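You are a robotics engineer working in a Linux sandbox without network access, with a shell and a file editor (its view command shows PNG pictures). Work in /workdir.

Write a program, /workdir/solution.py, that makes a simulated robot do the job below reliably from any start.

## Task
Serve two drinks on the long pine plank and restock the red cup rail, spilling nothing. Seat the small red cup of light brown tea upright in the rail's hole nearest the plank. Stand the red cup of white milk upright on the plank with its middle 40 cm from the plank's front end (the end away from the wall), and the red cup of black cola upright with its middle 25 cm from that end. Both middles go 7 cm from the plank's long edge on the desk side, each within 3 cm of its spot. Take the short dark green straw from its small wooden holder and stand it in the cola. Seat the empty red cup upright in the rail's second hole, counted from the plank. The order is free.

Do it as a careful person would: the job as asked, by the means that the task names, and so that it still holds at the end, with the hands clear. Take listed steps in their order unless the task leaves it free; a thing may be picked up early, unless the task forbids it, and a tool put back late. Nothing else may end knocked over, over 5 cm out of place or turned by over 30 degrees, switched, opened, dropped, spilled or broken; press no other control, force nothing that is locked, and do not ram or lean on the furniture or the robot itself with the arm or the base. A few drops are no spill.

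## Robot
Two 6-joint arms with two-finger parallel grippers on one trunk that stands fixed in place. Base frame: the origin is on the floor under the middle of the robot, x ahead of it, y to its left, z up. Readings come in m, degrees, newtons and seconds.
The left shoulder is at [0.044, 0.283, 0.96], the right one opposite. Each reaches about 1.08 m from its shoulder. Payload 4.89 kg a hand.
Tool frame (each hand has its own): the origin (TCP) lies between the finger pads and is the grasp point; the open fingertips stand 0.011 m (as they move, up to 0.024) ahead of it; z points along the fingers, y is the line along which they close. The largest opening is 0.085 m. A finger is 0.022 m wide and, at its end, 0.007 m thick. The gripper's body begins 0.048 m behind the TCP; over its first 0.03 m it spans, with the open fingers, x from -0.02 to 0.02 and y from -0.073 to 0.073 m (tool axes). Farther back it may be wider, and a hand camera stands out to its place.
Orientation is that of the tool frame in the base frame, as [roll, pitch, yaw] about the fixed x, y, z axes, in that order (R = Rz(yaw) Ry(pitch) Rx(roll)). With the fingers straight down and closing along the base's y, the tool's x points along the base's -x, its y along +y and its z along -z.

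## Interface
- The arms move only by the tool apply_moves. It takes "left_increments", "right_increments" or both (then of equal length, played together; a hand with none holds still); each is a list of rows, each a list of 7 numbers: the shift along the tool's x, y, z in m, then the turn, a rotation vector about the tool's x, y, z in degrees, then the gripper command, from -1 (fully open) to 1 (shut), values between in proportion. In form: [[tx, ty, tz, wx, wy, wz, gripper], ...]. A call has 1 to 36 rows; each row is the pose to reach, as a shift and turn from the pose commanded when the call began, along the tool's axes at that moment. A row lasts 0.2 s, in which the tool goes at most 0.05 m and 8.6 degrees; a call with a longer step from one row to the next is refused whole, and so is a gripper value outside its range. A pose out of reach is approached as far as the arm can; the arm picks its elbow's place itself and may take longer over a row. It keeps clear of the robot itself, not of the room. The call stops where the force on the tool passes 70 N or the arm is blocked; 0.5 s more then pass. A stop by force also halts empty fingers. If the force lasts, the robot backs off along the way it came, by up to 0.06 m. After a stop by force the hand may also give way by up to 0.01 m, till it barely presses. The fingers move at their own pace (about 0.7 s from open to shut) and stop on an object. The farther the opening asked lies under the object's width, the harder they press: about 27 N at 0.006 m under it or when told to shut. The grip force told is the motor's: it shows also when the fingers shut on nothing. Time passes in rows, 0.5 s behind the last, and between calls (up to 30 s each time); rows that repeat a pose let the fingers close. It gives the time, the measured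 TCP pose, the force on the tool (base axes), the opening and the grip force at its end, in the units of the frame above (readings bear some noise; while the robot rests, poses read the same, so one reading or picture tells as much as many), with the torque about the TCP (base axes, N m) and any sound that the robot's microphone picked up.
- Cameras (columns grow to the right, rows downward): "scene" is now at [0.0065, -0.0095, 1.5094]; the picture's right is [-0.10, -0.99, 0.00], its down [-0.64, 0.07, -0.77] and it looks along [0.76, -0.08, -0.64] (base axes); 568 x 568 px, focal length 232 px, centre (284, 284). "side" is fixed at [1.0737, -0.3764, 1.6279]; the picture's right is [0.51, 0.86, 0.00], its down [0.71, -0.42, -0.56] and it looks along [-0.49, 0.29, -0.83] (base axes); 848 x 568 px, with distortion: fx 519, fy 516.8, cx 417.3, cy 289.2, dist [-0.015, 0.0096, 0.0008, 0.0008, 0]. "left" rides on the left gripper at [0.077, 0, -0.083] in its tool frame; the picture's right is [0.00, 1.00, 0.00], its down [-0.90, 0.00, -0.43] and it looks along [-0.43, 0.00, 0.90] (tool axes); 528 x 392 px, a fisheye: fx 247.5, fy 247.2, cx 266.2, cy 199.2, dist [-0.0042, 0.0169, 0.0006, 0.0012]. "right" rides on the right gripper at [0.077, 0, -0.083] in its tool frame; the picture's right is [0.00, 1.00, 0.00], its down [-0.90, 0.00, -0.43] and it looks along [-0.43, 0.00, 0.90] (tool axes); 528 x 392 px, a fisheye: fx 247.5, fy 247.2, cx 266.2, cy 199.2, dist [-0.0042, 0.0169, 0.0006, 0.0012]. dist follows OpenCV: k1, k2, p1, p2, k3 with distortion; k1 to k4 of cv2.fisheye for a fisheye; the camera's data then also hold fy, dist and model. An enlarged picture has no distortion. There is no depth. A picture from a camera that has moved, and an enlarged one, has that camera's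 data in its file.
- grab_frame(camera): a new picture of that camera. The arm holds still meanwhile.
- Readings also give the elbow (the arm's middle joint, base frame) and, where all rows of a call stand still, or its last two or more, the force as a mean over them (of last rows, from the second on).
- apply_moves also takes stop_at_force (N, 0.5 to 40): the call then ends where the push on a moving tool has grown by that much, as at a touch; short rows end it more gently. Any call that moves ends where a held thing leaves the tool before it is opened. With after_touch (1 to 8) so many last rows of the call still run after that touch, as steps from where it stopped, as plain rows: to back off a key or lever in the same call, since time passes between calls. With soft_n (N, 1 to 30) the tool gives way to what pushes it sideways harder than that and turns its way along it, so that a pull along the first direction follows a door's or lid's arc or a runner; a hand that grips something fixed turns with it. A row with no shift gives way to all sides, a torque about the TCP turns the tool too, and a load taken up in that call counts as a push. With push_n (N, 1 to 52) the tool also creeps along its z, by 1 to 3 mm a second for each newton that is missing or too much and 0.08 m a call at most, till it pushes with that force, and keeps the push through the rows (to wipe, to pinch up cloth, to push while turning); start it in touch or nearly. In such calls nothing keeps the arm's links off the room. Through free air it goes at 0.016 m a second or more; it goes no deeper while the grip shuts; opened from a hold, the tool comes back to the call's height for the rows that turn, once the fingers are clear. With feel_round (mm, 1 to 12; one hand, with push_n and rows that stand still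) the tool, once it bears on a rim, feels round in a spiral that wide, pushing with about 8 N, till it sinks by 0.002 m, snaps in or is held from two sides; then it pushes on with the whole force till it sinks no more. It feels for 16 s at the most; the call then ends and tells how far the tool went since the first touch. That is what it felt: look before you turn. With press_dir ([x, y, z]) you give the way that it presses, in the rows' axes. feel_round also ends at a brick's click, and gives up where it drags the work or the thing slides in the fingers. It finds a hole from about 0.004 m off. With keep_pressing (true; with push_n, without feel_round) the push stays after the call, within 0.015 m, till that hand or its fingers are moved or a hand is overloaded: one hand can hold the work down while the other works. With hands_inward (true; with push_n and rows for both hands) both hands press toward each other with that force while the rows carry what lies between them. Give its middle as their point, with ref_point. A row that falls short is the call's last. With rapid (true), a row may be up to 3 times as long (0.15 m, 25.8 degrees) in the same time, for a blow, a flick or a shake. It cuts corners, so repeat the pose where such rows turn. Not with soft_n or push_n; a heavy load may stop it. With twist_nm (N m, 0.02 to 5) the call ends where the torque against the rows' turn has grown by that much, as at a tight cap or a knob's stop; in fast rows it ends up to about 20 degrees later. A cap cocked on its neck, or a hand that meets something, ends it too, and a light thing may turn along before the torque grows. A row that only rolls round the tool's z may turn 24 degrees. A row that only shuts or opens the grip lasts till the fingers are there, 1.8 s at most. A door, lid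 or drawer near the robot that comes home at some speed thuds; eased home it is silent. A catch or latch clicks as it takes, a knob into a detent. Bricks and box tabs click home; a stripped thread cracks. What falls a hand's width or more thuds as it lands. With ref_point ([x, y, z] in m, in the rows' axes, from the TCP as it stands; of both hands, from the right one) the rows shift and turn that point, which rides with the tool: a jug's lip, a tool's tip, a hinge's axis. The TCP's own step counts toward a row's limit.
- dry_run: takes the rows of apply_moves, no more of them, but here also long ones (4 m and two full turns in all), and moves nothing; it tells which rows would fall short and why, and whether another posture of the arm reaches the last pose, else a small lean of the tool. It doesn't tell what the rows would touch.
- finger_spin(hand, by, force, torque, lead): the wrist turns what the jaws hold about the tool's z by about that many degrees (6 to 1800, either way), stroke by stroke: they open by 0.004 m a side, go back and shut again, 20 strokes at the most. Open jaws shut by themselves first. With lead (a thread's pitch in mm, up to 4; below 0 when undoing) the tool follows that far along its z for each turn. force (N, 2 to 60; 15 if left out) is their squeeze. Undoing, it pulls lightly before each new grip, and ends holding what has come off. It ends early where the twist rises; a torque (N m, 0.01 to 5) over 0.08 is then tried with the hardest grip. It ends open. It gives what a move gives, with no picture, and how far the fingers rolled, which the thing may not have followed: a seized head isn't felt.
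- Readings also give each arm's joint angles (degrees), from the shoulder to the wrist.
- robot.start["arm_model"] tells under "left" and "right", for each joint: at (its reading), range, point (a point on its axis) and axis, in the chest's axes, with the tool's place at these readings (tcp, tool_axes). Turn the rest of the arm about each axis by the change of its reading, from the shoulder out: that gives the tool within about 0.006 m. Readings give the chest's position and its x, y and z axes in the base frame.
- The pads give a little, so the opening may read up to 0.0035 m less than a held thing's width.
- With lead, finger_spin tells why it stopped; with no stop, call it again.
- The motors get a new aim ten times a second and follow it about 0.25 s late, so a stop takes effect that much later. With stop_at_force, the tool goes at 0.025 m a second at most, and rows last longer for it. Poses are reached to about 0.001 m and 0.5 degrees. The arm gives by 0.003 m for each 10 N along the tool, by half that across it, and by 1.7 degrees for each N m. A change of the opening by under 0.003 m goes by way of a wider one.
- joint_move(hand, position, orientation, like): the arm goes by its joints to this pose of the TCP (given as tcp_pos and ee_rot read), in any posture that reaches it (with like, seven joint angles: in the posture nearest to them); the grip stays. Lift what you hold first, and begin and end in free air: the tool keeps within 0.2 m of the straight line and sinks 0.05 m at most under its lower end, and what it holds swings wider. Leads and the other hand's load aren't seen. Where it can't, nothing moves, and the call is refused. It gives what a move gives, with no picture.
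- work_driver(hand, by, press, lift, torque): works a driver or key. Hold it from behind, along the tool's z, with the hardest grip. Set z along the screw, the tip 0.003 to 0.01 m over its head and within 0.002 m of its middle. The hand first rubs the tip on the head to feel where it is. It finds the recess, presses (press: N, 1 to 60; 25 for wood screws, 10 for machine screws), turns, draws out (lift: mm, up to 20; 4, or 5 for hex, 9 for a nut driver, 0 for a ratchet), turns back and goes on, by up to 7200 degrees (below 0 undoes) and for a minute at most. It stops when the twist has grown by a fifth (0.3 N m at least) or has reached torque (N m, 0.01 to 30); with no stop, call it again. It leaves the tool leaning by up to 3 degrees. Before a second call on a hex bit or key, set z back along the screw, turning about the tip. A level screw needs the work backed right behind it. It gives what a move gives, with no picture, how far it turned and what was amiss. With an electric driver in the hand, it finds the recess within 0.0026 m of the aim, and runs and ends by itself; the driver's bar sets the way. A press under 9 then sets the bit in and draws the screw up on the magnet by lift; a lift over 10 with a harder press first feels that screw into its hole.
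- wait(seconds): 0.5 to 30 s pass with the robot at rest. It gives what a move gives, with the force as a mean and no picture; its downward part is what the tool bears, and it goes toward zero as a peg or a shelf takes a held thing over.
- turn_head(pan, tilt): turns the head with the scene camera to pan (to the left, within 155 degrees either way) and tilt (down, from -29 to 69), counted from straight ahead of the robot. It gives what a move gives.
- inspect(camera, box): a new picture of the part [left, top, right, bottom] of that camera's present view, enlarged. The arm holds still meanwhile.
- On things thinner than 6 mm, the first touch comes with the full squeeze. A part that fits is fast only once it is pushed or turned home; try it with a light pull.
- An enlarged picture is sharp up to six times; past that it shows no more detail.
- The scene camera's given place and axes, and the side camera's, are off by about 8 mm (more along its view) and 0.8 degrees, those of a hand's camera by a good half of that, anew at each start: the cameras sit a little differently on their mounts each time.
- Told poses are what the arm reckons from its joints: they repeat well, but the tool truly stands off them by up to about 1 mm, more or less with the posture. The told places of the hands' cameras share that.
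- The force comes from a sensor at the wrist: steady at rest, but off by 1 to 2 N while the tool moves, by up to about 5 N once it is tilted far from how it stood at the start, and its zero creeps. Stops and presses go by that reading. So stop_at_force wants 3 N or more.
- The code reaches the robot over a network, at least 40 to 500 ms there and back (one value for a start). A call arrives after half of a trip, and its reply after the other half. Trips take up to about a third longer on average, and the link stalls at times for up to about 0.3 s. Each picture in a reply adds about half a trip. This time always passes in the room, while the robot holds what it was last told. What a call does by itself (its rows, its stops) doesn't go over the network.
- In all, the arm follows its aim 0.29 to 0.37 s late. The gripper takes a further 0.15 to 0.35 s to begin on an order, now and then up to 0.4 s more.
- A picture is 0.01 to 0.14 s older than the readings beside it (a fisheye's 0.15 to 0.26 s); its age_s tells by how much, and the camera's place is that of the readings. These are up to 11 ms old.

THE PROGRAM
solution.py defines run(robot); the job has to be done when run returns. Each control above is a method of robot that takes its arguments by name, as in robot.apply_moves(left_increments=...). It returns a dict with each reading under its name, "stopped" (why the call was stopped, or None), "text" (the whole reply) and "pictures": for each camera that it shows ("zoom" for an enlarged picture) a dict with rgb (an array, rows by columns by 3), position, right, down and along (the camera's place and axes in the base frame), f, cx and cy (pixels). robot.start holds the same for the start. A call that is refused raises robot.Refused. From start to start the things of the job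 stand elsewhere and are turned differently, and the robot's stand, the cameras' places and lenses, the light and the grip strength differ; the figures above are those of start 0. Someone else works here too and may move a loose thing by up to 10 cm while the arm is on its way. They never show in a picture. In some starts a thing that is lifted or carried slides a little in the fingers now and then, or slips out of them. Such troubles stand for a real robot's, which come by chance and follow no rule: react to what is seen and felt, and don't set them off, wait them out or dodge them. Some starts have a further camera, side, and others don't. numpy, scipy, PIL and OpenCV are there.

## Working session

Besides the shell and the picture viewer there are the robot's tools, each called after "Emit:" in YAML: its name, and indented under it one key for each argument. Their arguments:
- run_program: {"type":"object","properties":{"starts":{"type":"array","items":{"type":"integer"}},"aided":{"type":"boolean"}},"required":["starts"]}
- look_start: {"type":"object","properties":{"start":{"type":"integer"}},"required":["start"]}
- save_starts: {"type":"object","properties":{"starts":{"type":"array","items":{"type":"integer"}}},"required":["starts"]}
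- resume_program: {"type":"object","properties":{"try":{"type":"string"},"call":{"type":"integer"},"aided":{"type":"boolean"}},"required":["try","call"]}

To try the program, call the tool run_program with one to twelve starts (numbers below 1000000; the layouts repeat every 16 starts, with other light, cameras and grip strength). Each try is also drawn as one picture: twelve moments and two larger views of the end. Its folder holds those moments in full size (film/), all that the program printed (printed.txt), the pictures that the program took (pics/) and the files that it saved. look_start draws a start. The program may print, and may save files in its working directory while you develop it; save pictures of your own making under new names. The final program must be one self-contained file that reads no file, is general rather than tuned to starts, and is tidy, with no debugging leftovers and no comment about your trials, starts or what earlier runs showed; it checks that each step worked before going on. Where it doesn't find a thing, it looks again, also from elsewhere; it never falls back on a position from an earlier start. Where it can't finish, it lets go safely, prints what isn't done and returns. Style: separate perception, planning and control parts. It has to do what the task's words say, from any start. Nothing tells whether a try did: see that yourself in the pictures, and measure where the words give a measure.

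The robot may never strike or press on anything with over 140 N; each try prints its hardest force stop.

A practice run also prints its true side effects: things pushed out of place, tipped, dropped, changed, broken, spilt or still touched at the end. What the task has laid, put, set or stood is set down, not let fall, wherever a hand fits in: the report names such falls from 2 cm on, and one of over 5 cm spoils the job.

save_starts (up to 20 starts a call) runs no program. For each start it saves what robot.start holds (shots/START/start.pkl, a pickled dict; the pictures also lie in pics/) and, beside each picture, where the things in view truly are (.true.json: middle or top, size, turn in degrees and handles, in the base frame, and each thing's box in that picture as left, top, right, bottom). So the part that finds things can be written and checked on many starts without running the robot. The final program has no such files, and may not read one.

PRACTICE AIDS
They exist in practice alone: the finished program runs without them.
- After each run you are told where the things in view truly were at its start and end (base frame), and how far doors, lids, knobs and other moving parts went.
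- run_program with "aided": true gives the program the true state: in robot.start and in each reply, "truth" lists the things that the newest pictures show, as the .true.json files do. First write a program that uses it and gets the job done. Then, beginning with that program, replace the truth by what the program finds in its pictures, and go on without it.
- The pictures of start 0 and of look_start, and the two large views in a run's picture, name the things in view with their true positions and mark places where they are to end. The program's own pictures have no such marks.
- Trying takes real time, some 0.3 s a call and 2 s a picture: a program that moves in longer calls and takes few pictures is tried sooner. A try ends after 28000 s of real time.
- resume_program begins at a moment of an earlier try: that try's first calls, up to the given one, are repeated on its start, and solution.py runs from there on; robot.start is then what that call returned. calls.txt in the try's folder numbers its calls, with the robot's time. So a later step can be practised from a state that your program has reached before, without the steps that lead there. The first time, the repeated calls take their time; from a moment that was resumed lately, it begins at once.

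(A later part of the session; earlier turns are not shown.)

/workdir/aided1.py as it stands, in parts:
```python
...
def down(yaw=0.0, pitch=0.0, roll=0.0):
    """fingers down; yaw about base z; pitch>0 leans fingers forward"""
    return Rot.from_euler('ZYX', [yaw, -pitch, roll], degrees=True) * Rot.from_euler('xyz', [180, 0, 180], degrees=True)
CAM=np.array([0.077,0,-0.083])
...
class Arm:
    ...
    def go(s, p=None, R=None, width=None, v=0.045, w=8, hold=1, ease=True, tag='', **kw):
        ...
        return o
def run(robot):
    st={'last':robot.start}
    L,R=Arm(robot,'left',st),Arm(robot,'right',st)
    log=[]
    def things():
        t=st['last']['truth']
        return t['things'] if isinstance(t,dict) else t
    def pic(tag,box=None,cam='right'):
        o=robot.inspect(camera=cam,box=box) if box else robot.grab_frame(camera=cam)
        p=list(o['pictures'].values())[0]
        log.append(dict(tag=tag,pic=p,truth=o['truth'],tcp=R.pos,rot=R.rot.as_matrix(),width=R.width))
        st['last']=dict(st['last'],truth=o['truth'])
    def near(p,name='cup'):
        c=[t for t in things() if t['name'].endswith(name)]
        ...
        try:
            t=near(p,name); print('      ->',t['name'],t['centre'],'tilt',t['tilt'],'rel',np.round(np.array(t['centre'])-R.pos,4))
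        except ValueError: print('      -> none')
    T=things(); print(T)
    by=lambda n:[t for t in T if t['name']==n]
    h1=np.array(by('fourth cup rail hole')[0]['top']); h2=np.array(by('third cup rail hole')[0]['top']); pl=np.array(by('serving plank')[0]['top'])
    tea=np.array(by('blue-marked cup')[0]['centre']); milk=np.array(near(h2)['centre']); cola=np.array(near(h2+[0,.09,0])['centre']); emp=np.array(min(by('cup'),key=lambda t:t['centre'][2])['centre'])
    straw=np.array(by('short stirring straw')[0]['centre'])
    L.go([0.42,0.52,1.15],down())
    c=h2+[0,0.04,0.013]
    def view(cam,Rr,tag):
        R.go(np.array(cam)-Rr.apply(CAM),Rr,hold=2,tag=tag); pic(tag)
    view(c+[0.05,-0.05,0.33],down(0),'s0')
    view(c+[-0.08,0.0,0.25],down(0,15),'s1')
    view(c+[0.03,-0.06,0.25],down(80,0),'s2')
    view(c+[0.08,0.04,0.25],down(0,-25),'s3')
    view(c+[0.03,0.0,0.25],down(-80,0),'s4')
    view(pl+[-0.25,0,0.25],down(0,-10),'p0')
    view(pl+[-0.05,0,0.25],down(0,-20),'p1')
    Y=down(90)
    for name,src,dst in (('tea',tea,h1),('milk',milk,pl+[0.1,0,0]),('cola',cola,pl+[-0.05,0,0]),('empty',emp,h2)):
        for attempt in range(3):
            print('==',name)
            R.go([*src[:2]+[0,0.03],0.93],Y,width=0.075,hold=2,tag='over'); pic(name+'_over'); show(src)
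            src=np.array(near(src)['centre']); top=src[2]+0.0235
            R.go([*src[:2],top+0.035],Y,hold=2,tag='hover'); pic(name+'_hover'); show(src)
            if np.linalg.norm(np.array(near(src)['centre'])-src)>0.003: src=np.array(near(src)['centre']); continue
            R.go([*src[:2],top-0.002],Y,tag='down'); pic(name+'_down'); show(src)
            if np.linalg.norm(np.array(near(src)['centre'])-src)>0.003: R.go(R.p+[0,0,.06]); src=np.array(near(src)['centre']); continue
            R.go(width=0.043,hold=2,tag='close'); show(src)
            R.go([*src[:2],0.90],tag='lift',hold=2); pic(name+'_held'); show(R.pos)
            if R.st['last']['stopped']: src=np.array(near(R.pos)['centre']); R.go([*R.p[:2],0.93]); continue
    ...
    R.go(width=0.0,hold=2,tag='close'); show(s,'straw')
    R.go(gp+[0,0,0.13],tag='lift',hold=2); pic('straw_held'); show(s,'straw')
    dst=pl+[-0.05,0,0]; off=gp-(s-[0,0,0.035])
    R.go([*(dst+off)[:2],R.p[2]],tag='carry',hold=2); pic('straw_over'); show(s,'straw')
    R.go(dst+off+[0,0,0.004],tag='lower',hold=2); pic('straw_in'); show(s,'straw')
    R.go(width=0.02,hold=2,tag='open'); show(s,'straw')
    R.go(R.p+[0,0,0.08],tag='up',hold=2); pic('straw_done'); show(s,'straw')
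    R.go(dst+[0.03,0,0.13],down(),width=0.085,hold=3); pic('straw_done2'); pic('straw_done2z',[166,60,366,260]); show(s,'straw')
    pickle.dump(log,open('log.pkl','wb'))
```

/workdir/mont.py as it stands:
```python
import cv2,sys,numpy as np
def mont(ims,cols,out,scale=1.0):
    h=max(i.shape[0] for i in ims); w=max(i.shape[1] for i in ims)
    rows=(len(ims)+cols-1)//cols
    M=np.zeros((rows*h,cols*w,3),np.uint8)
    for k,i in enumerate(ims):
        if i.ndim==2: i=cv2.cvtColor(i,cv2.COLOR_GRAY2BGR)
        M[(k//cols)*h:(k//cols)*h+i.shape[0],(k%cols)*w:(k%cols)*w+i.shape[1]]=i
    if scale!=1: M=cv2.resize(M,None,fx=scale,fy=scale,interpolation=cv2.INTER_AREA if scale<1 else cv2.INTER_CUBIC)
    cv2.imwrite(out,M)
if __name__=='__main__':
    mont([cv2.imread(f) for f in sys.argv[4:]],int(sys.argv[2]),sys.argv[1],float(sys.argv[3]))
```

View /workdir/v/a.png

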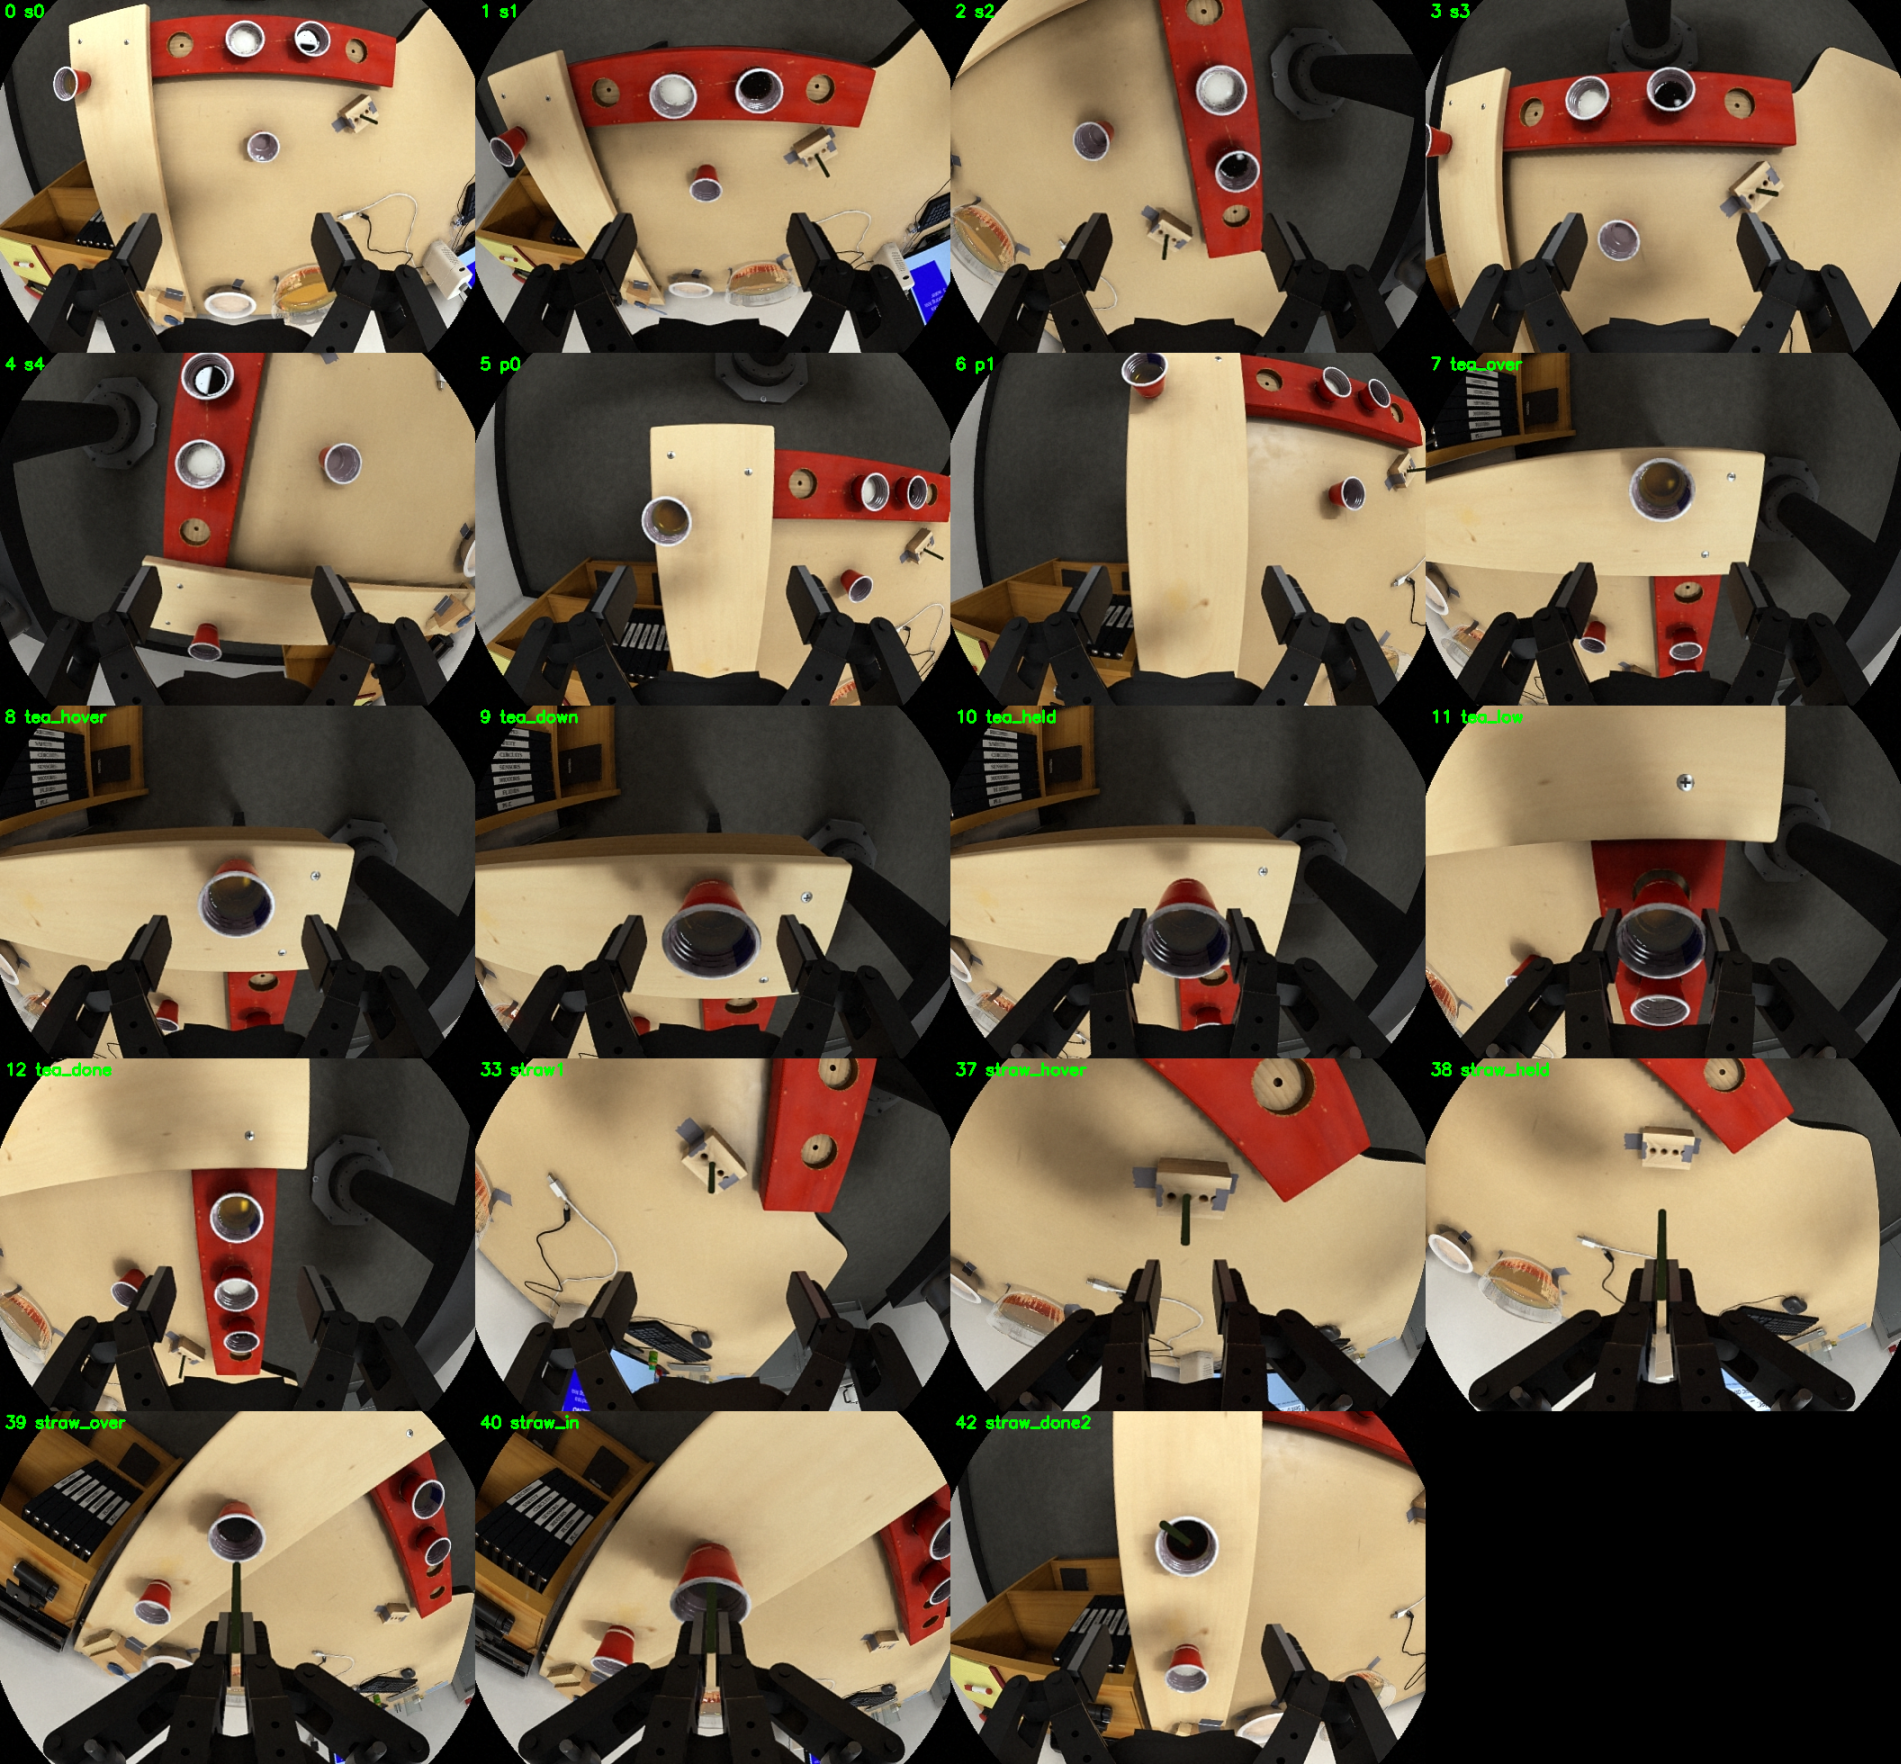

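```bash
cd /workdir; python3 - <<'E'
s=open('aided1.py').read()
a=s.index("    def view(cam"); b=s.index("    Y=down(90)")
s=s[:a]+'''    GZ=np.array([-np.sin(0.21),0,np.cos(0.21)])
    def view(t,d,Rr,tag):
        R.go(np.array(t)-Rr.apply(CAM+GZ*d),Rr,hold=2,tag=tag); pic(tag)
    view(c+[0.08,-0.06,0],0.36,down(0,-8),'s0')
    view(c+[0,-0.02,0],0.26,down(0,15),'s1')
    view(c,0.28,down(-70,-5),'s2')
    view(c+[0.03,0,0],0.26,down(0,-32),'s3')
    view(c,0.28,down(85,-5),'s4')
    view(pl+[-0.22,0,0],0.22,down(0,-12),'p0')
    view(pl+[-0.12,0,0],0.28,down(0,-25),'p1')
'''+s[b:]
s=s.replace("def run(robot):\n    st=","def run(robot):\n    log=[]\n    try: job(robot,log)\n    finally: pickle.dump(log,open('log.pkl','wb')); print(' '*3000)\ndef job(robot,log):\n    st=").replace("    log=[]\n    def things","    def things").replace("    pickle.dump(log,open('log.pkl','wb'))\n","")
s=s.replace("pic(name+'_over');","pic(name+'_over'); pic(name+'_overz',[186,70,346,230]);")
s=s.replace("    L.go([0.42,0.52,1.15],down())\n","    L.go([0.42,0.52,1.15],down()); pic('scene',cam='scene')\n")
open('solution.py','w').write(s)
E
```

```text
(no output)
```

Emit:
run_program:
  starts: [1,3,5,7,9,10,12,15]
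  aided: true

```text
start 1: the program ran to its end; ended at 171 s after 109 calls; force stops 0; side effects: none; picture: runs/004_start1/film.png
truly, at the start (base frame, m): blue-marked cup middle [0.649, -0.148, 0.832], turned 139.0 degrees; fourth cup rail hole top [0.567, -0.065, 0.775], turned -90.0 degrees; cup middle [0.569, 0.028, 0.799], turned 10.0 degrees; serving plank top [0.8, -0.18, 0.808], turned -90.0 degrees; cup middle [0.563, 0.116, 0.799], turned -40.0 degrees; short stirring straw middle [0.671, 0.225, 0.791], turned -50.0 degrees; cup middle [0.754, 0.077, 0.774], turned -37.0 degrees; third cup rail hole top [0.569, 0.028, 0.775], turned -90.0 degrees; straw holder middle [0.668, 0.229, 0.764], turned -50.0 degrees; barrel connector middle [0.892, 0.298, 0.755], turned -115.0 degrees; usb connector middle [0.888, 0.253, 0.755], turned -74.0 degrees
truly, at the end (base frame, m): blue-marked cup middle [0.567, -0.065, 0.799], turned 140.0 degrees; fourth cup rail hole top [0.567, -0.065, 0.775], turned -90.0 degrees; cup middle [0.899, -0.181, 0.832], turned 13.0 degrees; serving plank top [0.8, -0.18, 0.808], turned -90.0 degrees; cup middle [0.751, -0.179, 0.832], turned -39.0 degrees; short stirring straw middle [0.747, -0.186, 0.843], turned -54.0 degrees; cup middle [0.569, 0.028, 0.799], turned -39.0 degrees; third cup rail hole top [0.569, 0.028, 0.775], turned -90.0 degrees; tripod head knob middle [1.073, -0.332, 0.803], turned to 0.0 degrees (shut 0.0, open 270.0); measuring spoon middle [1.144, -0.119, 0.859], turned 86.0 degrees; spoon rest middle [1.142, -0.171, 0.834], turned -107.0 degrees; tripod head middle [1.085, -0.374, 0.815], turned -94.0 degrees; tripod head plate middle [1.096, -0.395, 0.833], turned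 to 0.0 degrees (shut 0.0, open 180.0); dowel middle [1.173, -0.282, 0.79], turned -112.0 degrees; foam bowl middle [1.16, -0.006, 0.773], turned -90.0 degrees
truly, parts that move: tripod head knob turns from 0 (shut) to 270 (open) degrees: 0 at the start, 0 to 0 on the way, 0 at the end; tripod head plate turns from 0 (shut) to 180 (open) degrees: 0 at the start, 0 to 0 on the way, 0 at the end; hole punch lever turns from 0 (shut) to 20 (open) degrees: -0 at the start, -0 to -0 on the way, -0 at the end

start 3: the program ran to its end; ended at 185 s after 109 calls; force stops 0; side effects: none; picture: runs/004_start3/film.png
truly, at the start (base frame, m): blue-marked cup middle [0.543, -0.176, 0.832], turned 10.0 degrees; fourth cup rail hole top [0.467, -0.065, 0.775], turned -90.0 degrees; cup middle [0.469, 0.028, 0.799], turned 10.0 degrees; serving plank top [0.7, -0.18, 0.808], turned -90.0 degrees; cup middle [0.463, 0.116, 0.799], turned -40.0 degrees; short stirring straw middle [0.571, 0.225, 0.791], turned -50.0 degrees; cup middle [0.643, 0.068, 0.774], turned -80.0 degrees; third cup rail hole top [0.469, 0.028, 0.775], turned -90.0 degrees; straw holder middle [0.568, 0.229, 0.764], turned -50.0 degrees; tripod head knob middle [0.973, -0.332, 0.803], turned to 0.0 degrees (shut 0.0, open 270.0); tripod head plate middle [0.996, -0.395, 0.833], turned to 0.0 degrees (shut 0.0, open 180.0); usb connector middle [0.788, 0.253, 0.755], turned -74.0 degrees; tripod head middle [0.985, -0.374, 0.815], turned -94.0 degrees; barrel connector middle [0.792, 0.298, 0.755], turned -115.0 degrees
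truly, at the end (base frame, m): blue-marked cup middle [0.467, -0.065, 0.799], turned 11.0 degrees; fourth cup rail hole top [0.467, -0.065, 0.775], turned -90.0 degrees; cup middle [0.799, -0.182, 0.832], turned 11.0 degrees; serving plank top [0.7, -0.18, 0.808], turned -90.0 degrees; cup middle [0.65, -0.179, 0.832], turned -39.0 degrees; short stirring straw middle [0.654, -0.172, 0.843], turned -38.0 degrees; cup middle [0.468, 0.028, 0.799], turned -80.0 degrees; third cup rail hole top [0.469, 0.028, 0.775], turned -90.0 degrees; tripod head knob middle [0.973, -0.332, 0.803], turned to 0.0 degrees (shut 0.0, open 270.0); measuring spoon middle [1.044, -0.119, 0.859], turned 86.0 degrees; spoon rest middle [1.042, -0.171, 0.834], turned -107.0 degrees; tripod head middle [0.985, -0.374, 0.815], turned -94.0 degrees; tripod head plate middle [0.996, -0.395, 0.833], turned to 0.0 degrees (shut 0.0, open 180.0); dowel middle [1.073, -0.282, 0.79], turned -112.0 degrees; foam bowl middle [1.06, -0.006, 0.773], turned -90.0 degrees
truly, parts that move: tripod head knob turns from 0 (shut) to 270 (open) degrees: 0 at the start, 0 to 0 on the way, 0 at the end; tripod head plate turns from 0 (shut) to 180 (open) degrees: 0 at the start, 0 to 0 on the way, 0 at the end; hole punch lever turns from 0 (shut) to 20 (open) degrees: -0 at the start, -0 to -0 on the way, -0 at the end

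start 5: the program ran to its end; ended at 207 s after 109 calls; force stops 0; side effects: none; picture: runs/004_start5/film.png
truly, at the start (base frame, m): blue-marked cup middle [0.603, -0.192, 0.832], turned 4.0 degrees; fourth cup rail hole top [0.517, -0.115, 0.775], turned -90.0 degrees; cup middle [0.519, -0.022, 0.799], turned 10.0 degrees; serving plank top [0.75, -0.23, 0.808], turned -90.0 degrees; cup middle [0.513, 0.066, 0.799], turned -40.0 degrees; short stirring straw middle [0.621, 0.175, 0.791], turned -50.0 degrees; cup middle [0.73, 0.02, 0.774], turned -90.0 degrees; third cup rail hole top [0.519, -0.022, 0.775], turned -90.0 degrees; straw holder middle [0.618, 0.179, 0.764], turned -50.0 degrees; usb connector middle [0.838, 0.203, 0.755], turned -74.0 degrees; barrel connector middle [0.842, 0.248, 0.755], turned -115.0 degrees
truly, at the end (base frame, m): blue-marked cup middle [0.517, -0.115, 0.799], turned 5.0 degrees; fourth cup rail hole top [0.517, -0.115, 0.775], turned -90.0 degrees; cup middle [0.85, -0.23, 0.832], turned 11.0 degrees; serving plank top [0.75, -0.23, 0.808], turned -90.0 degrees; cup middle [0.699, -0.23, 0.832], turned -39.0 degrees; short stirring straw middle [0.707, -0.228, 0.843], turned -83.0 degrees; cup middle [0.519, -0.023, 0.799], turned -90.0 degrees; third cup rail hole top [0.519, -0.022, 0.775], turned -90.0 degrees; tripod head knob middle [1.023, -0.382, 0.803], turned to 0.0 degrees (shut 0.0, open 270.0); measuring spoon middle [1.094, -0.169, 0.859], turned 86.0 degrees; spoon rest middle [1.092, -0.221, 0.834], turned -107.0 degrees; tripod head middle [1.035, -0.424, 0.815], turned -94.0 degrees; tripod head plate middle [1.046, -0.445, 0.833], turned to 0.0 degrees (shut 0.0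, open 180.0); foam bowl middle [1.11, -0.056, 0.773], turned -90.0 degrees
truly, parts that move: tripod head knob turns from 0 (shut) to 270 (open) degrees: 0 at the start, 0 to 0 on the way, 0 at the end; tripod head plate turns from 0 (shut) to 180 (open) degrees: 0 at the start, 0 to 0 on the way, 0 at the end; hole punch lever turns from 0 (shut) to 20 (open) degrees: -0 at the start, -0 to -0 on the way, -0 at the end

start 7: the program ran to its end; ended at 181 s after 109 calls; force stops 0; side effects: none; picture: runs/004_start7/film.png
truly, at the start (base frame, m): blue-marked cup middle [0.653, -0.19, 0.832], turned -112.0 degrees; fourth cup rail hole top [0.567, -0.115, 0.775], turned -90.0 degrees; cup middle [0.569, -0.022, 0.799], turned 10.0 degrees; serving plank top [0.8, -0.23, 0.808], turned -90.0 degrees; cup middle [0.563, 0.066, 0.799], turned -40.0 degrees; short stirring straw middle [0.671, 0.175, 0.791], turned -50.0 degrees; cup middle [0.731, 0.019, 0.774], turned -23.0 degrees; third cup rail hole top [0.569, -0.022, 0.775], turned -90.0 degrees; straw holder middle [0.668, 0.179, 0.764], turned -50.0 degrees
truly, at the end (base frame, m): blue-marked cup middle [0.567, -0.115, 0.799], turned -113.0 degrees; fourth cup rail hole top [0.567, -0.115, 0.775], turned -90.0 degrees; cup middle [0.9, -0.23, 0.832], turned 12.0 degrees; serving plank top [0.8, -0.23, 0.808], turned -90.0 degrees; cup middle [0.75, -0.23, 0.832], turned -40.0 degrees; short stirring straw middle [0.75, -0.229, 0.847], turned -50.0 degrees; cup middle [0.569, -0.023, 0.799], turned -13.0 degrees; third cup rail hole top [0.569, -0.022, 0.775], turned -90.0 degrees; tripod head knob middle [1.073, -0.382, 0.803], turned to 0.0 degrees (shut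 0.0, open 270.0); measuring spoon middle [1.144, -0.168, 0.859], turned 86.0 degrees; spoon rest middle [1.142, -0.221, 0.834], turned -106.0 degrees; tripod head middle [1.085, -0.424, 0.815], turned -94.0 degrees; tripod head plate middle [1.096, -0.445, 0.833], turned to 0.0 degrees (shut 0.0, open 180.0)
truly, parts that move: tripod head knob turns from 0 (shut) to 270 (open) degrees: 0 at the start, 0 to 0 on the way, 0 at the end; tripod head plate turns from 0 (shut) to 180 (open) degrees: 0 at the start, 0 to 0 on the way, 0 at the end; hole punch lever turns from 0 (shut) to 20 (open) degrees: -0 at the start, -0 to -0 on the way, -0 at the end

start 9: the program ran to its end; ended at 182 s after 114 calls; force stops 0; side effects: none; picture: runs/004_start9/film.png
truly, at the start (base frame, m): blue-marked cup middle [0.537, -0.159, 0.832], turned -142.0 degrees; fourth cup rail hole top [0.467, -0.015, 0.775], turned -90.0 degrees; cup middle [0.469, 0.078, 0.799], turned 10.0 degrees; serving plank top [0.7, -0.13, 0.808], turned -90.0 degrees; cup middle [0.463, 0.166, 0.799], turned -40.0 degrees; short stirring straw middle [0.571, 0.275, 0.791], turned -50.0 degrees; cup middle [0.694, 0.112, 0.774], turned -129.0 degrees; third cup rail hole top [0.469, 0.078, 0.775], turned -90.0 degrees; straw holder middle [0.568, 0.279, 0.764], turned -50.0 degrees; usb connector middle [0.788, 0.303, 0.755], turned -74.0 degrees; barrel connector middle [0.792, 0.348, 0.755], turned -115.0 degrees
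truly, at the end (base frame, m): blue-marked cup middle [0.468, -0.015, 0.799], turned -142.0 degrees; fourth cup rail hole top [0.467, -0.015, 0.775], turned -90.0 degrees; cup middle [0.799, -0.131, 0.832], turned 10.0 degrees; serving plank top [0.7, -0.13, 0.808], turned -90.0 degrees; cup middle [0.65, -0.13, 0.832], turned -39.0 degrees; short stirring straw middle [0.651, -0.13, 0.847], turned -50.0 degrees; cup middle [0.469, 0.078, 0.799], turned -125.0 degrees; third cup rail hole top [0.469, 0.078, 0.775], turned -90.0 degrees; tripod head knob middle [0.973, -0.282, 0.803], turned to 0.0 degrees (shut 0.0, open 270.0); measuring spoon middle [1.044, -0.069, 0.859], turned 86.0 degrees; spoon rest middle [1.042, -0.121, 0.834], turned -107.0 degrees; tripod head middle [0.985, -0.324, 0.815], turned -94.0 degrees; tripod head plate middle [0.996, -0.345, 0.833], turned to 0.0 degrees (shut 0.0, open 180.0); foam bowl middle [1.06, 0.044, 0.773], turned -90.0 degrees
truly, parts that move: tripod head knob turns from 0 (shut) to 270 (open) degrees: 0 at the start, 0 to 0 on the way, 0 at the end; tripod head plate turns from 0 (shut) to 180 (open) degrees: 0 at the start, 0 to 0 on the way, 0 at the end; hole punch lever turns from 0 (shut) to 20 (open) degrees: -0 at the start, -0 to -0 on the way, -0 at the end

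start 10: the program ran to its end; ended at 176 s after 109 calls; force stops 0; side effects: none; picture: runs/004_start10/film.png
truly, at the start (base frame, m): blue-marked cup middle [0.603, -0.131, 0.832], turned 95.0 degrees; fourth cup rail hole top [0.517, -0.065, 0.775], turned -90.0 degrees; cup middle [0.519, 0.028, 0.799], turned 10.0 degrees; serving plank top [0.75, -0.18, 0.808], turned -90.0 degrees; cup middle [0.513, 0.116, 0.799], turned -40.0 degrees; short stirring straw middle [0.621, 0.225, 0.791], turned -50.0 degrees; cup middle [0.752, 0.062, 0.774], turned 93.0 degrees; third cup rail hole top [0.519, 0.028, 0.775], turned -90.0 degrees; straw holder middle [0.618, 0.229, 0.764], turned -50.0 degrees
truly, at the end (base frame, m): blue-marked cup middle [0.518, -0.065, 0.799], turned 93.0 degrees; fourth cup rail hole top [0.517, -0.065, 0.775], turned -90.0 degrees; cup middle [0.851, -0.181, 0.832], turned 13.0 degrees; serving plank top [0.75, -0.18, 0.808], turned -90.0 degrees; cup middle [0.701, -0.181, 0.832], turned -39.0 degrees; short stirring straw middle [0.707, -0.176, 0.843], turned -51.0 degrees; cup middle [0.519, 0.026, 0.799], turned 90.0 degrees; third cup rail hole top [0.519, 0.028, 0.775], turned -90.0 degrees; tripod head knob middle [1.023, -0.332, 0.803], turned to 0.0 degrees (shut 0.0, open 270.0); measuring spoon middle [1.094, -0.119, 0.859], turned 86.0 degrees; spoon rest middle [1.092, -0.171, 0.834], turned -107.0 degrees; tripod head middle [1.035, -0.374, 0.815], turned -94.0 degrees; tripod head plate middle [1.046, -0.395, 0.833], turned to 0.0 degrees (shut 0.0, open 180.0); dowel middle [1.123, -0.282, 0.79], turned -112.0 degrees; foam bowl middle [1.11, -0.006, 0.773], turned -90.0 degrees
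truly, parts that move: tripod head knob turns from 0 (shut) to 270 (open) degrees: 0 at the start, 0 to 0 on the way, 0 at the end; tripod head plate turns from 0 (shut) to 180 (open) degrees: 0 at the start, 0 to 0 on the way, 0 at the end; hole punch lever turns from 0 (shut) to 20 (open) degrees: -0 at the start, -0 to -0 on the way, -0 at the end

start 12: the program ran to its end; ended at 189 s after 109 calls; force stops 0; side effects: none; picture: runs/004_start12/film.png
truly, at the start (base frame, m): blue-marked cup middle [0.587, -0.209, 0.832], turned -142.0 degrees; fourth cup rail hole top [0.517, -0.065, 0.775], turned -90.0 degrees; cup middle [0.519, 0.028, 0.799], turned 10.0 degrees; serving plank top [0.75, -0.18, 0.808], turned -90.0 degrees; cup middle [0.513, 0.116, 0.799], turned -40.0 degrees; short stirring straw middle [0.621, 0.225, 0.791], turned -50.0 degrees; cup middle [0.68, 0.082, 0.774], turned 46.0 degrees; third cup rail hole top [0.519, 0.028, 0.775], turned -90.0 degrees; straw holder middle [0.618, 0.229, 0.764], turned -50.0 degrees; usb connector middle [0.838, 0.253, 0.755], turned -74.0 degrees; barrel connector middle [0.842, 0.298, 0.755], turned -115.0 degrees
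truly, at the end (base frame, m): blue-marked cup middle [0.518, -0.066, 0.799], turned -142.0 degrees; fourth cup rail hole top [0.517, -0.065, 0.775], turned -90.0 degrees; cup middle [0.85, -0.18, 0.832], turned 10.0 degrees; serving plank top [0.75, -0.18, 0.808], turned -90.0 degrees; cup middle [0.7, -0.18, 0.832], turned -39.0 degrees; short stirring straw middle [0.704, -0.173, 0.843], turned -47.0 degrees; cup middle [0.52, 0.028, 0.799], turned 46.0 degrees; third cup rail hole top [0.519, 0.028, 0.775], turned -90.0 degrees; tripod head knob middle [1.023, -0.332, 0.803], turned to 0.0 degrees (shut 0.0, open 270.0); measuring spoon middle [1.094, -0.119, 0.859], turned 86.0 degrees; spoon rest middle [1.092, -0.171, 0.834], turned -107.0 degrees; tripod head middle [1.035, -0.374, 0.815], turned -94.0 degrees; tripod head plate middle [1.046, -0.395, 0.833], turned to 0.0 degrees (shut 0.0, open 180.0); foam bowl middle [1.11, -0.006, 0.773], turned -90.0 degrees
truly, parts that move: tripod head plate turns from 0 (shut) to 180 (open) degrees: 0 at the start, 0 to 0 on the way, 0 at the end; tripod head knob turns from 0 (shut) to 270 (open) degrees: 0 at the start, 0 to 0 on the way, 0 at the end; hole punch lever turns from 0 (shut) to 20 (open) degrees: -0 at the start, -0 to -0 on the way, -0 at the end

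start 15: the program ran to its end; ended at 180 s after 109 calls; force stops 0; side effects: none; picture: runs/004_start15/film.png
truly, at the start (base frame, m): blue-marked cup middle [0.542, -0.143, 0.832], turned 74.0 degrees; fourth cup rail hole top [0.467, -0.065, 0.775], turned -90.0 degrees; cup middle [0.469, 0.028, 0.799], turned 10.0 degrees; serving plank top [0.7, -0.18, 0.808], turned -90.0 degrees; cup middle [0.463, 0.116, 0.799], turned -40.0 degrees; short stirring straw middle [0.571, 0.225, 0.791], turned -50.0 degrees; cup middle [0.68, 0.07, 0.774], turned -90.0 degrees; third cup rail hole top [0.469, 0.028, 0.775], turned -90.0 degrees; straw holder middle [0.568, 0.229, 0.764], turned -50.0 degrees
truly, at the end (base frame, m): blue-marked cup middle [0.467, -0.065, 0.799], turned 74.0 degrees; fourth cup rail hole top [0.467, -0.065, 0.775], turned -90.0 degrees; cup middle [0.8, -0.18, 0.832], turned 11.0 degrees; serving plank top [0.7, -0.18, 0.808], turned -90.0 degrees; cup middle [0.65, -0.18, 0.832], turned -40.0 degrees; short stirring straw middle [0.65, -0.188, 0.843], turned -60.0 degrees; cup middle [0.469, 0.028, 0.799], turned -90.0 degrees; third cup rail hole top [0.469, 0.028, 0.775], turned -90.0 degrees; tripod head knob middle [0.973, -0.332, 0.803], turned to 0.0 degrees (shut 0.0, open 270.0); measuring spoon middle [1.044, -0.119, 0.859], turned 86.0 degrees; spoon rest middle [1.042, -0.171, 0.834], turned -107.0 degrees; tripod head middle [0.985, -0.374, 0.815], turned -94.0 degrees; tripod head plate middle [0.996, -0.395, 0.833], turned to 0.0 degrees (shut 0.0, open 180.0); dowel middle [1.073, -0.282, 0.79], turned -112.0 degrees; foam bowl middle [1.06, -0.006, 0.773], turned -90.0 degrees
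truly, parts that move: tripod head knob turns from 0 (shut) to 270 (open) degrees: 0 at the start, 0 to 0 on the way, 0 at the end; tripod head plate turns from 0 (shut) to 180 (open) degrees: 0 at the start, 0 to 0 on the way, 0 at the end
```

```bash
cd /workdir; ls runs; grep -v "stop None $" runs/00[4-9]*/printed.txt runs/01*/printed.txt | grep -v -e "->" -e "==" -e "touch .*changed by as much" -e "'name'" | cut -c1-400 | sed 's/  */ /g'
```

```text
002_start0
003_start0
004_start1
004_start10
004_start12
004_start15
004_start3
004_start5
004_start7
004_start9
runs/004_start1/printed.txt: 
runs/004_start10/printed.txt: 
runs/004_start12/printed.txt: 
runs/004_start15/printed.txt: 
runs/004_start3/printed.txt: 
runs/004_start5/printed.txt: 
runs/004_start7/printed.txt: 
runs/004_start9/printed.txt: grep: runs/01*/printed.txt: No such file or directory
```

```bash
cd /workdir; python3 - <<'E'
import re,glob
for f in sorted(glob.glob('runs/004*/printed.txt')):
    L=open(f).read().split('\n'); out=[]; name=None; prev=None
    for i,l in enumerate(L):
        if l.startswith('=='): name=l[3:]; prev=None; rel0=None
        m=re.search(r'-> .*?\[(.*?)\] tilt (\d+) rel \[(.*?)\]',l)
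        if m:
            tag=L[i-1].split()[1]; c=[float(x) for x in m[1].split(',')]; rel=[float(x) for x in m[3].split()]
            if tag in('over','hover','down'):
                if prev and max(abs(a-b) for a,b in zip(c,prev))>.002: out.append(f'{name} moved at {tag} {prev}->{c}')
                if tag=='over' and name in('tea','empty'): out.append(f'{name}@{c[:2]}')
                prev=c
            if tag=='close': rel0=rel; out.append(re.search(r'w \S+ ff \S+',L[i-1])[0])
            if tag in('lift','carry','lower') and (max(abs(a-b) for a,b in zip(rel,rel0))>.0015 or int(m[2])>1): out.append(f'{name} slid at {tag} {rel0}->{rel} tilt {m[2]}')
    print(f,*out,sep=' | ')
E
python3 - <<'E'
import pickle,cv2,glob,sys
sys.path.insert(0,'/workdir')
from mont import mont
ims=[]
for d in sorted(glob.glob('/workdir/runs/004*')):
    log={e['tag']:e for e in pickle.load(open(d+'/log.pkl','rb'))}
    for t in ('s0','p0','tea_overz','cola_overz','milk_overz','empty_overz','strawz1'):
        im=cv2.cvtColor(log[t]['pic']['rgb'],cv2.COLOR_RGB2BGR)
        if t.endswith('z') or t=='strawz1': im=im[68:460]
        ims.append(im)
mont(ims,7,'/workdir/v/a.png',0.55)
E
```

```text
runs/004_start1/printed.txt | tea@[0.649, -0.148] | w 0.0454 ff 11.4 | w 0.0448 ff 8.0 | w 0.0451 ff 6.8 | empty@[0.754, 0.077] | w 0.0448 ff 8.5 | empty slid at lift [-0.0003, 0.0003, -0.023]->[0.0, 0.0006, -0.0356] tilt 0 | empty slid at carry [-0.0003, 0.0003, -0.023]->[0.0002, 0.0005, -0.0347] tilt 0 | empty slid at lower [-0.0003, 0.0003, -0.023]->[0.0, 0.0006, -0.0353] tilt 0 | w 0.0061 ff 32.9
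runs/004_start10/printed.txt | tea@[0.603, -0.131] | w 0.0462 ff 7.3 | w 0.0456 ff 5.9 | milk slid at carry [0.0007, 0.0002, -0.0221]->[0.0008, -0.0005, -0.0255] tilt 0 | milk slid at lower [0.0007, 0.0002, -0.0221]->[0.0009, -0.0006, -0.0256] tilt 0 | w 0.0456 ff 5.9 | cola slid at carry [0.0004, -0.0006, -0.0213]->[0.0012, -0.0004, -0.0287] tilt 0 | cola slid at lower [0.0004, -0.0006, -0.0213]->[0.0011, -0.0005, -0.0289] tilt 0 | empty@[0.752, 0.062] | w 0.0456 ff 5.4 | empty slid at carry [0.0002, -0.0001, -0.0221]->[0.0013, -0.0009, -0.0352] tilt 0 | empty slid at lower [0.0002, -0.0001, -0.0221]->[0.0012, -0.0009, -0.0318] tilt 0 | w 0.0061 ff 26.1
runs/004_start12/printed.txt | tea@[0.587, -0.209] | w 0.046 ff 9.1 | w 0.0451 ff 6.4 | w 0.0455 ff 6.6 | empty@[0.68, 0.082] | w 0.046 ff 9.0 | w 0.0059 ff 24.4
runs/004_start15/printed.txt | tea@[0.542, -0.143] | w 0.0464 ff 12.5 | w 0.0456 ff 7.5 | w 0.0451 ff 8.9 | empty@[0.68, 0.07] | w 0.0451 ff 6.6 | w 0.0059 ff 28.2
runs/004_start3/printed.txt | tea@[0.543, -0.176] | w 0.046 ff 11.7 | w 0.0452 ff 7.6 | w 0.0448 ff 7.4 | empty@[0.643, 0.068] | w 0.0452 ff 9.1 | w 0.006 ff 42.2
runs/004_start5/printed.txt | tea@[0.603, -0.192] | w 0.0464 ff 11.7 | w 0.0456 ff 6.4 | w 0.0456 ff 6.6 | cola slid at carry [0.0, 0.0001, -0.0228]->[-0.0002, 0.0001, -0.0257] tilt 1 | cola slid at lower [0.0, 0.0001, -0.0228]->[0.0002, 0.0, -0.0263] tilt 1 | empty@[0.73, 0.02] | w 0.0452 ff 6.9 | w 0.006 ff 26.3
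runs/004_start7/printed.txt | tea@[0.653, -0.19] | w 0.0463 ff 9.3 | w 0.0456 ff 6.7 | w 0.0451 ff 6.5 | empty@[0.731, 0.019] | w 0.0456 ff 8.5 | w 0.006 ff 38.1
runs/004_start9/printed.txt | tea@[0.537, -0.159] | w 0.0456 ff 10.9 | w 0.0456 ff 7.4 | w 0.0452 ff 7.3 | empty@[0.694, 0.112] | empty moved at hover [0.694, 0.112, 0.774]->[0.742, 0.175, 0.774] | empty@[0.742, 0.175] | w 0.0456 ff 9.0 | w 0.0061 ff 37.6
```

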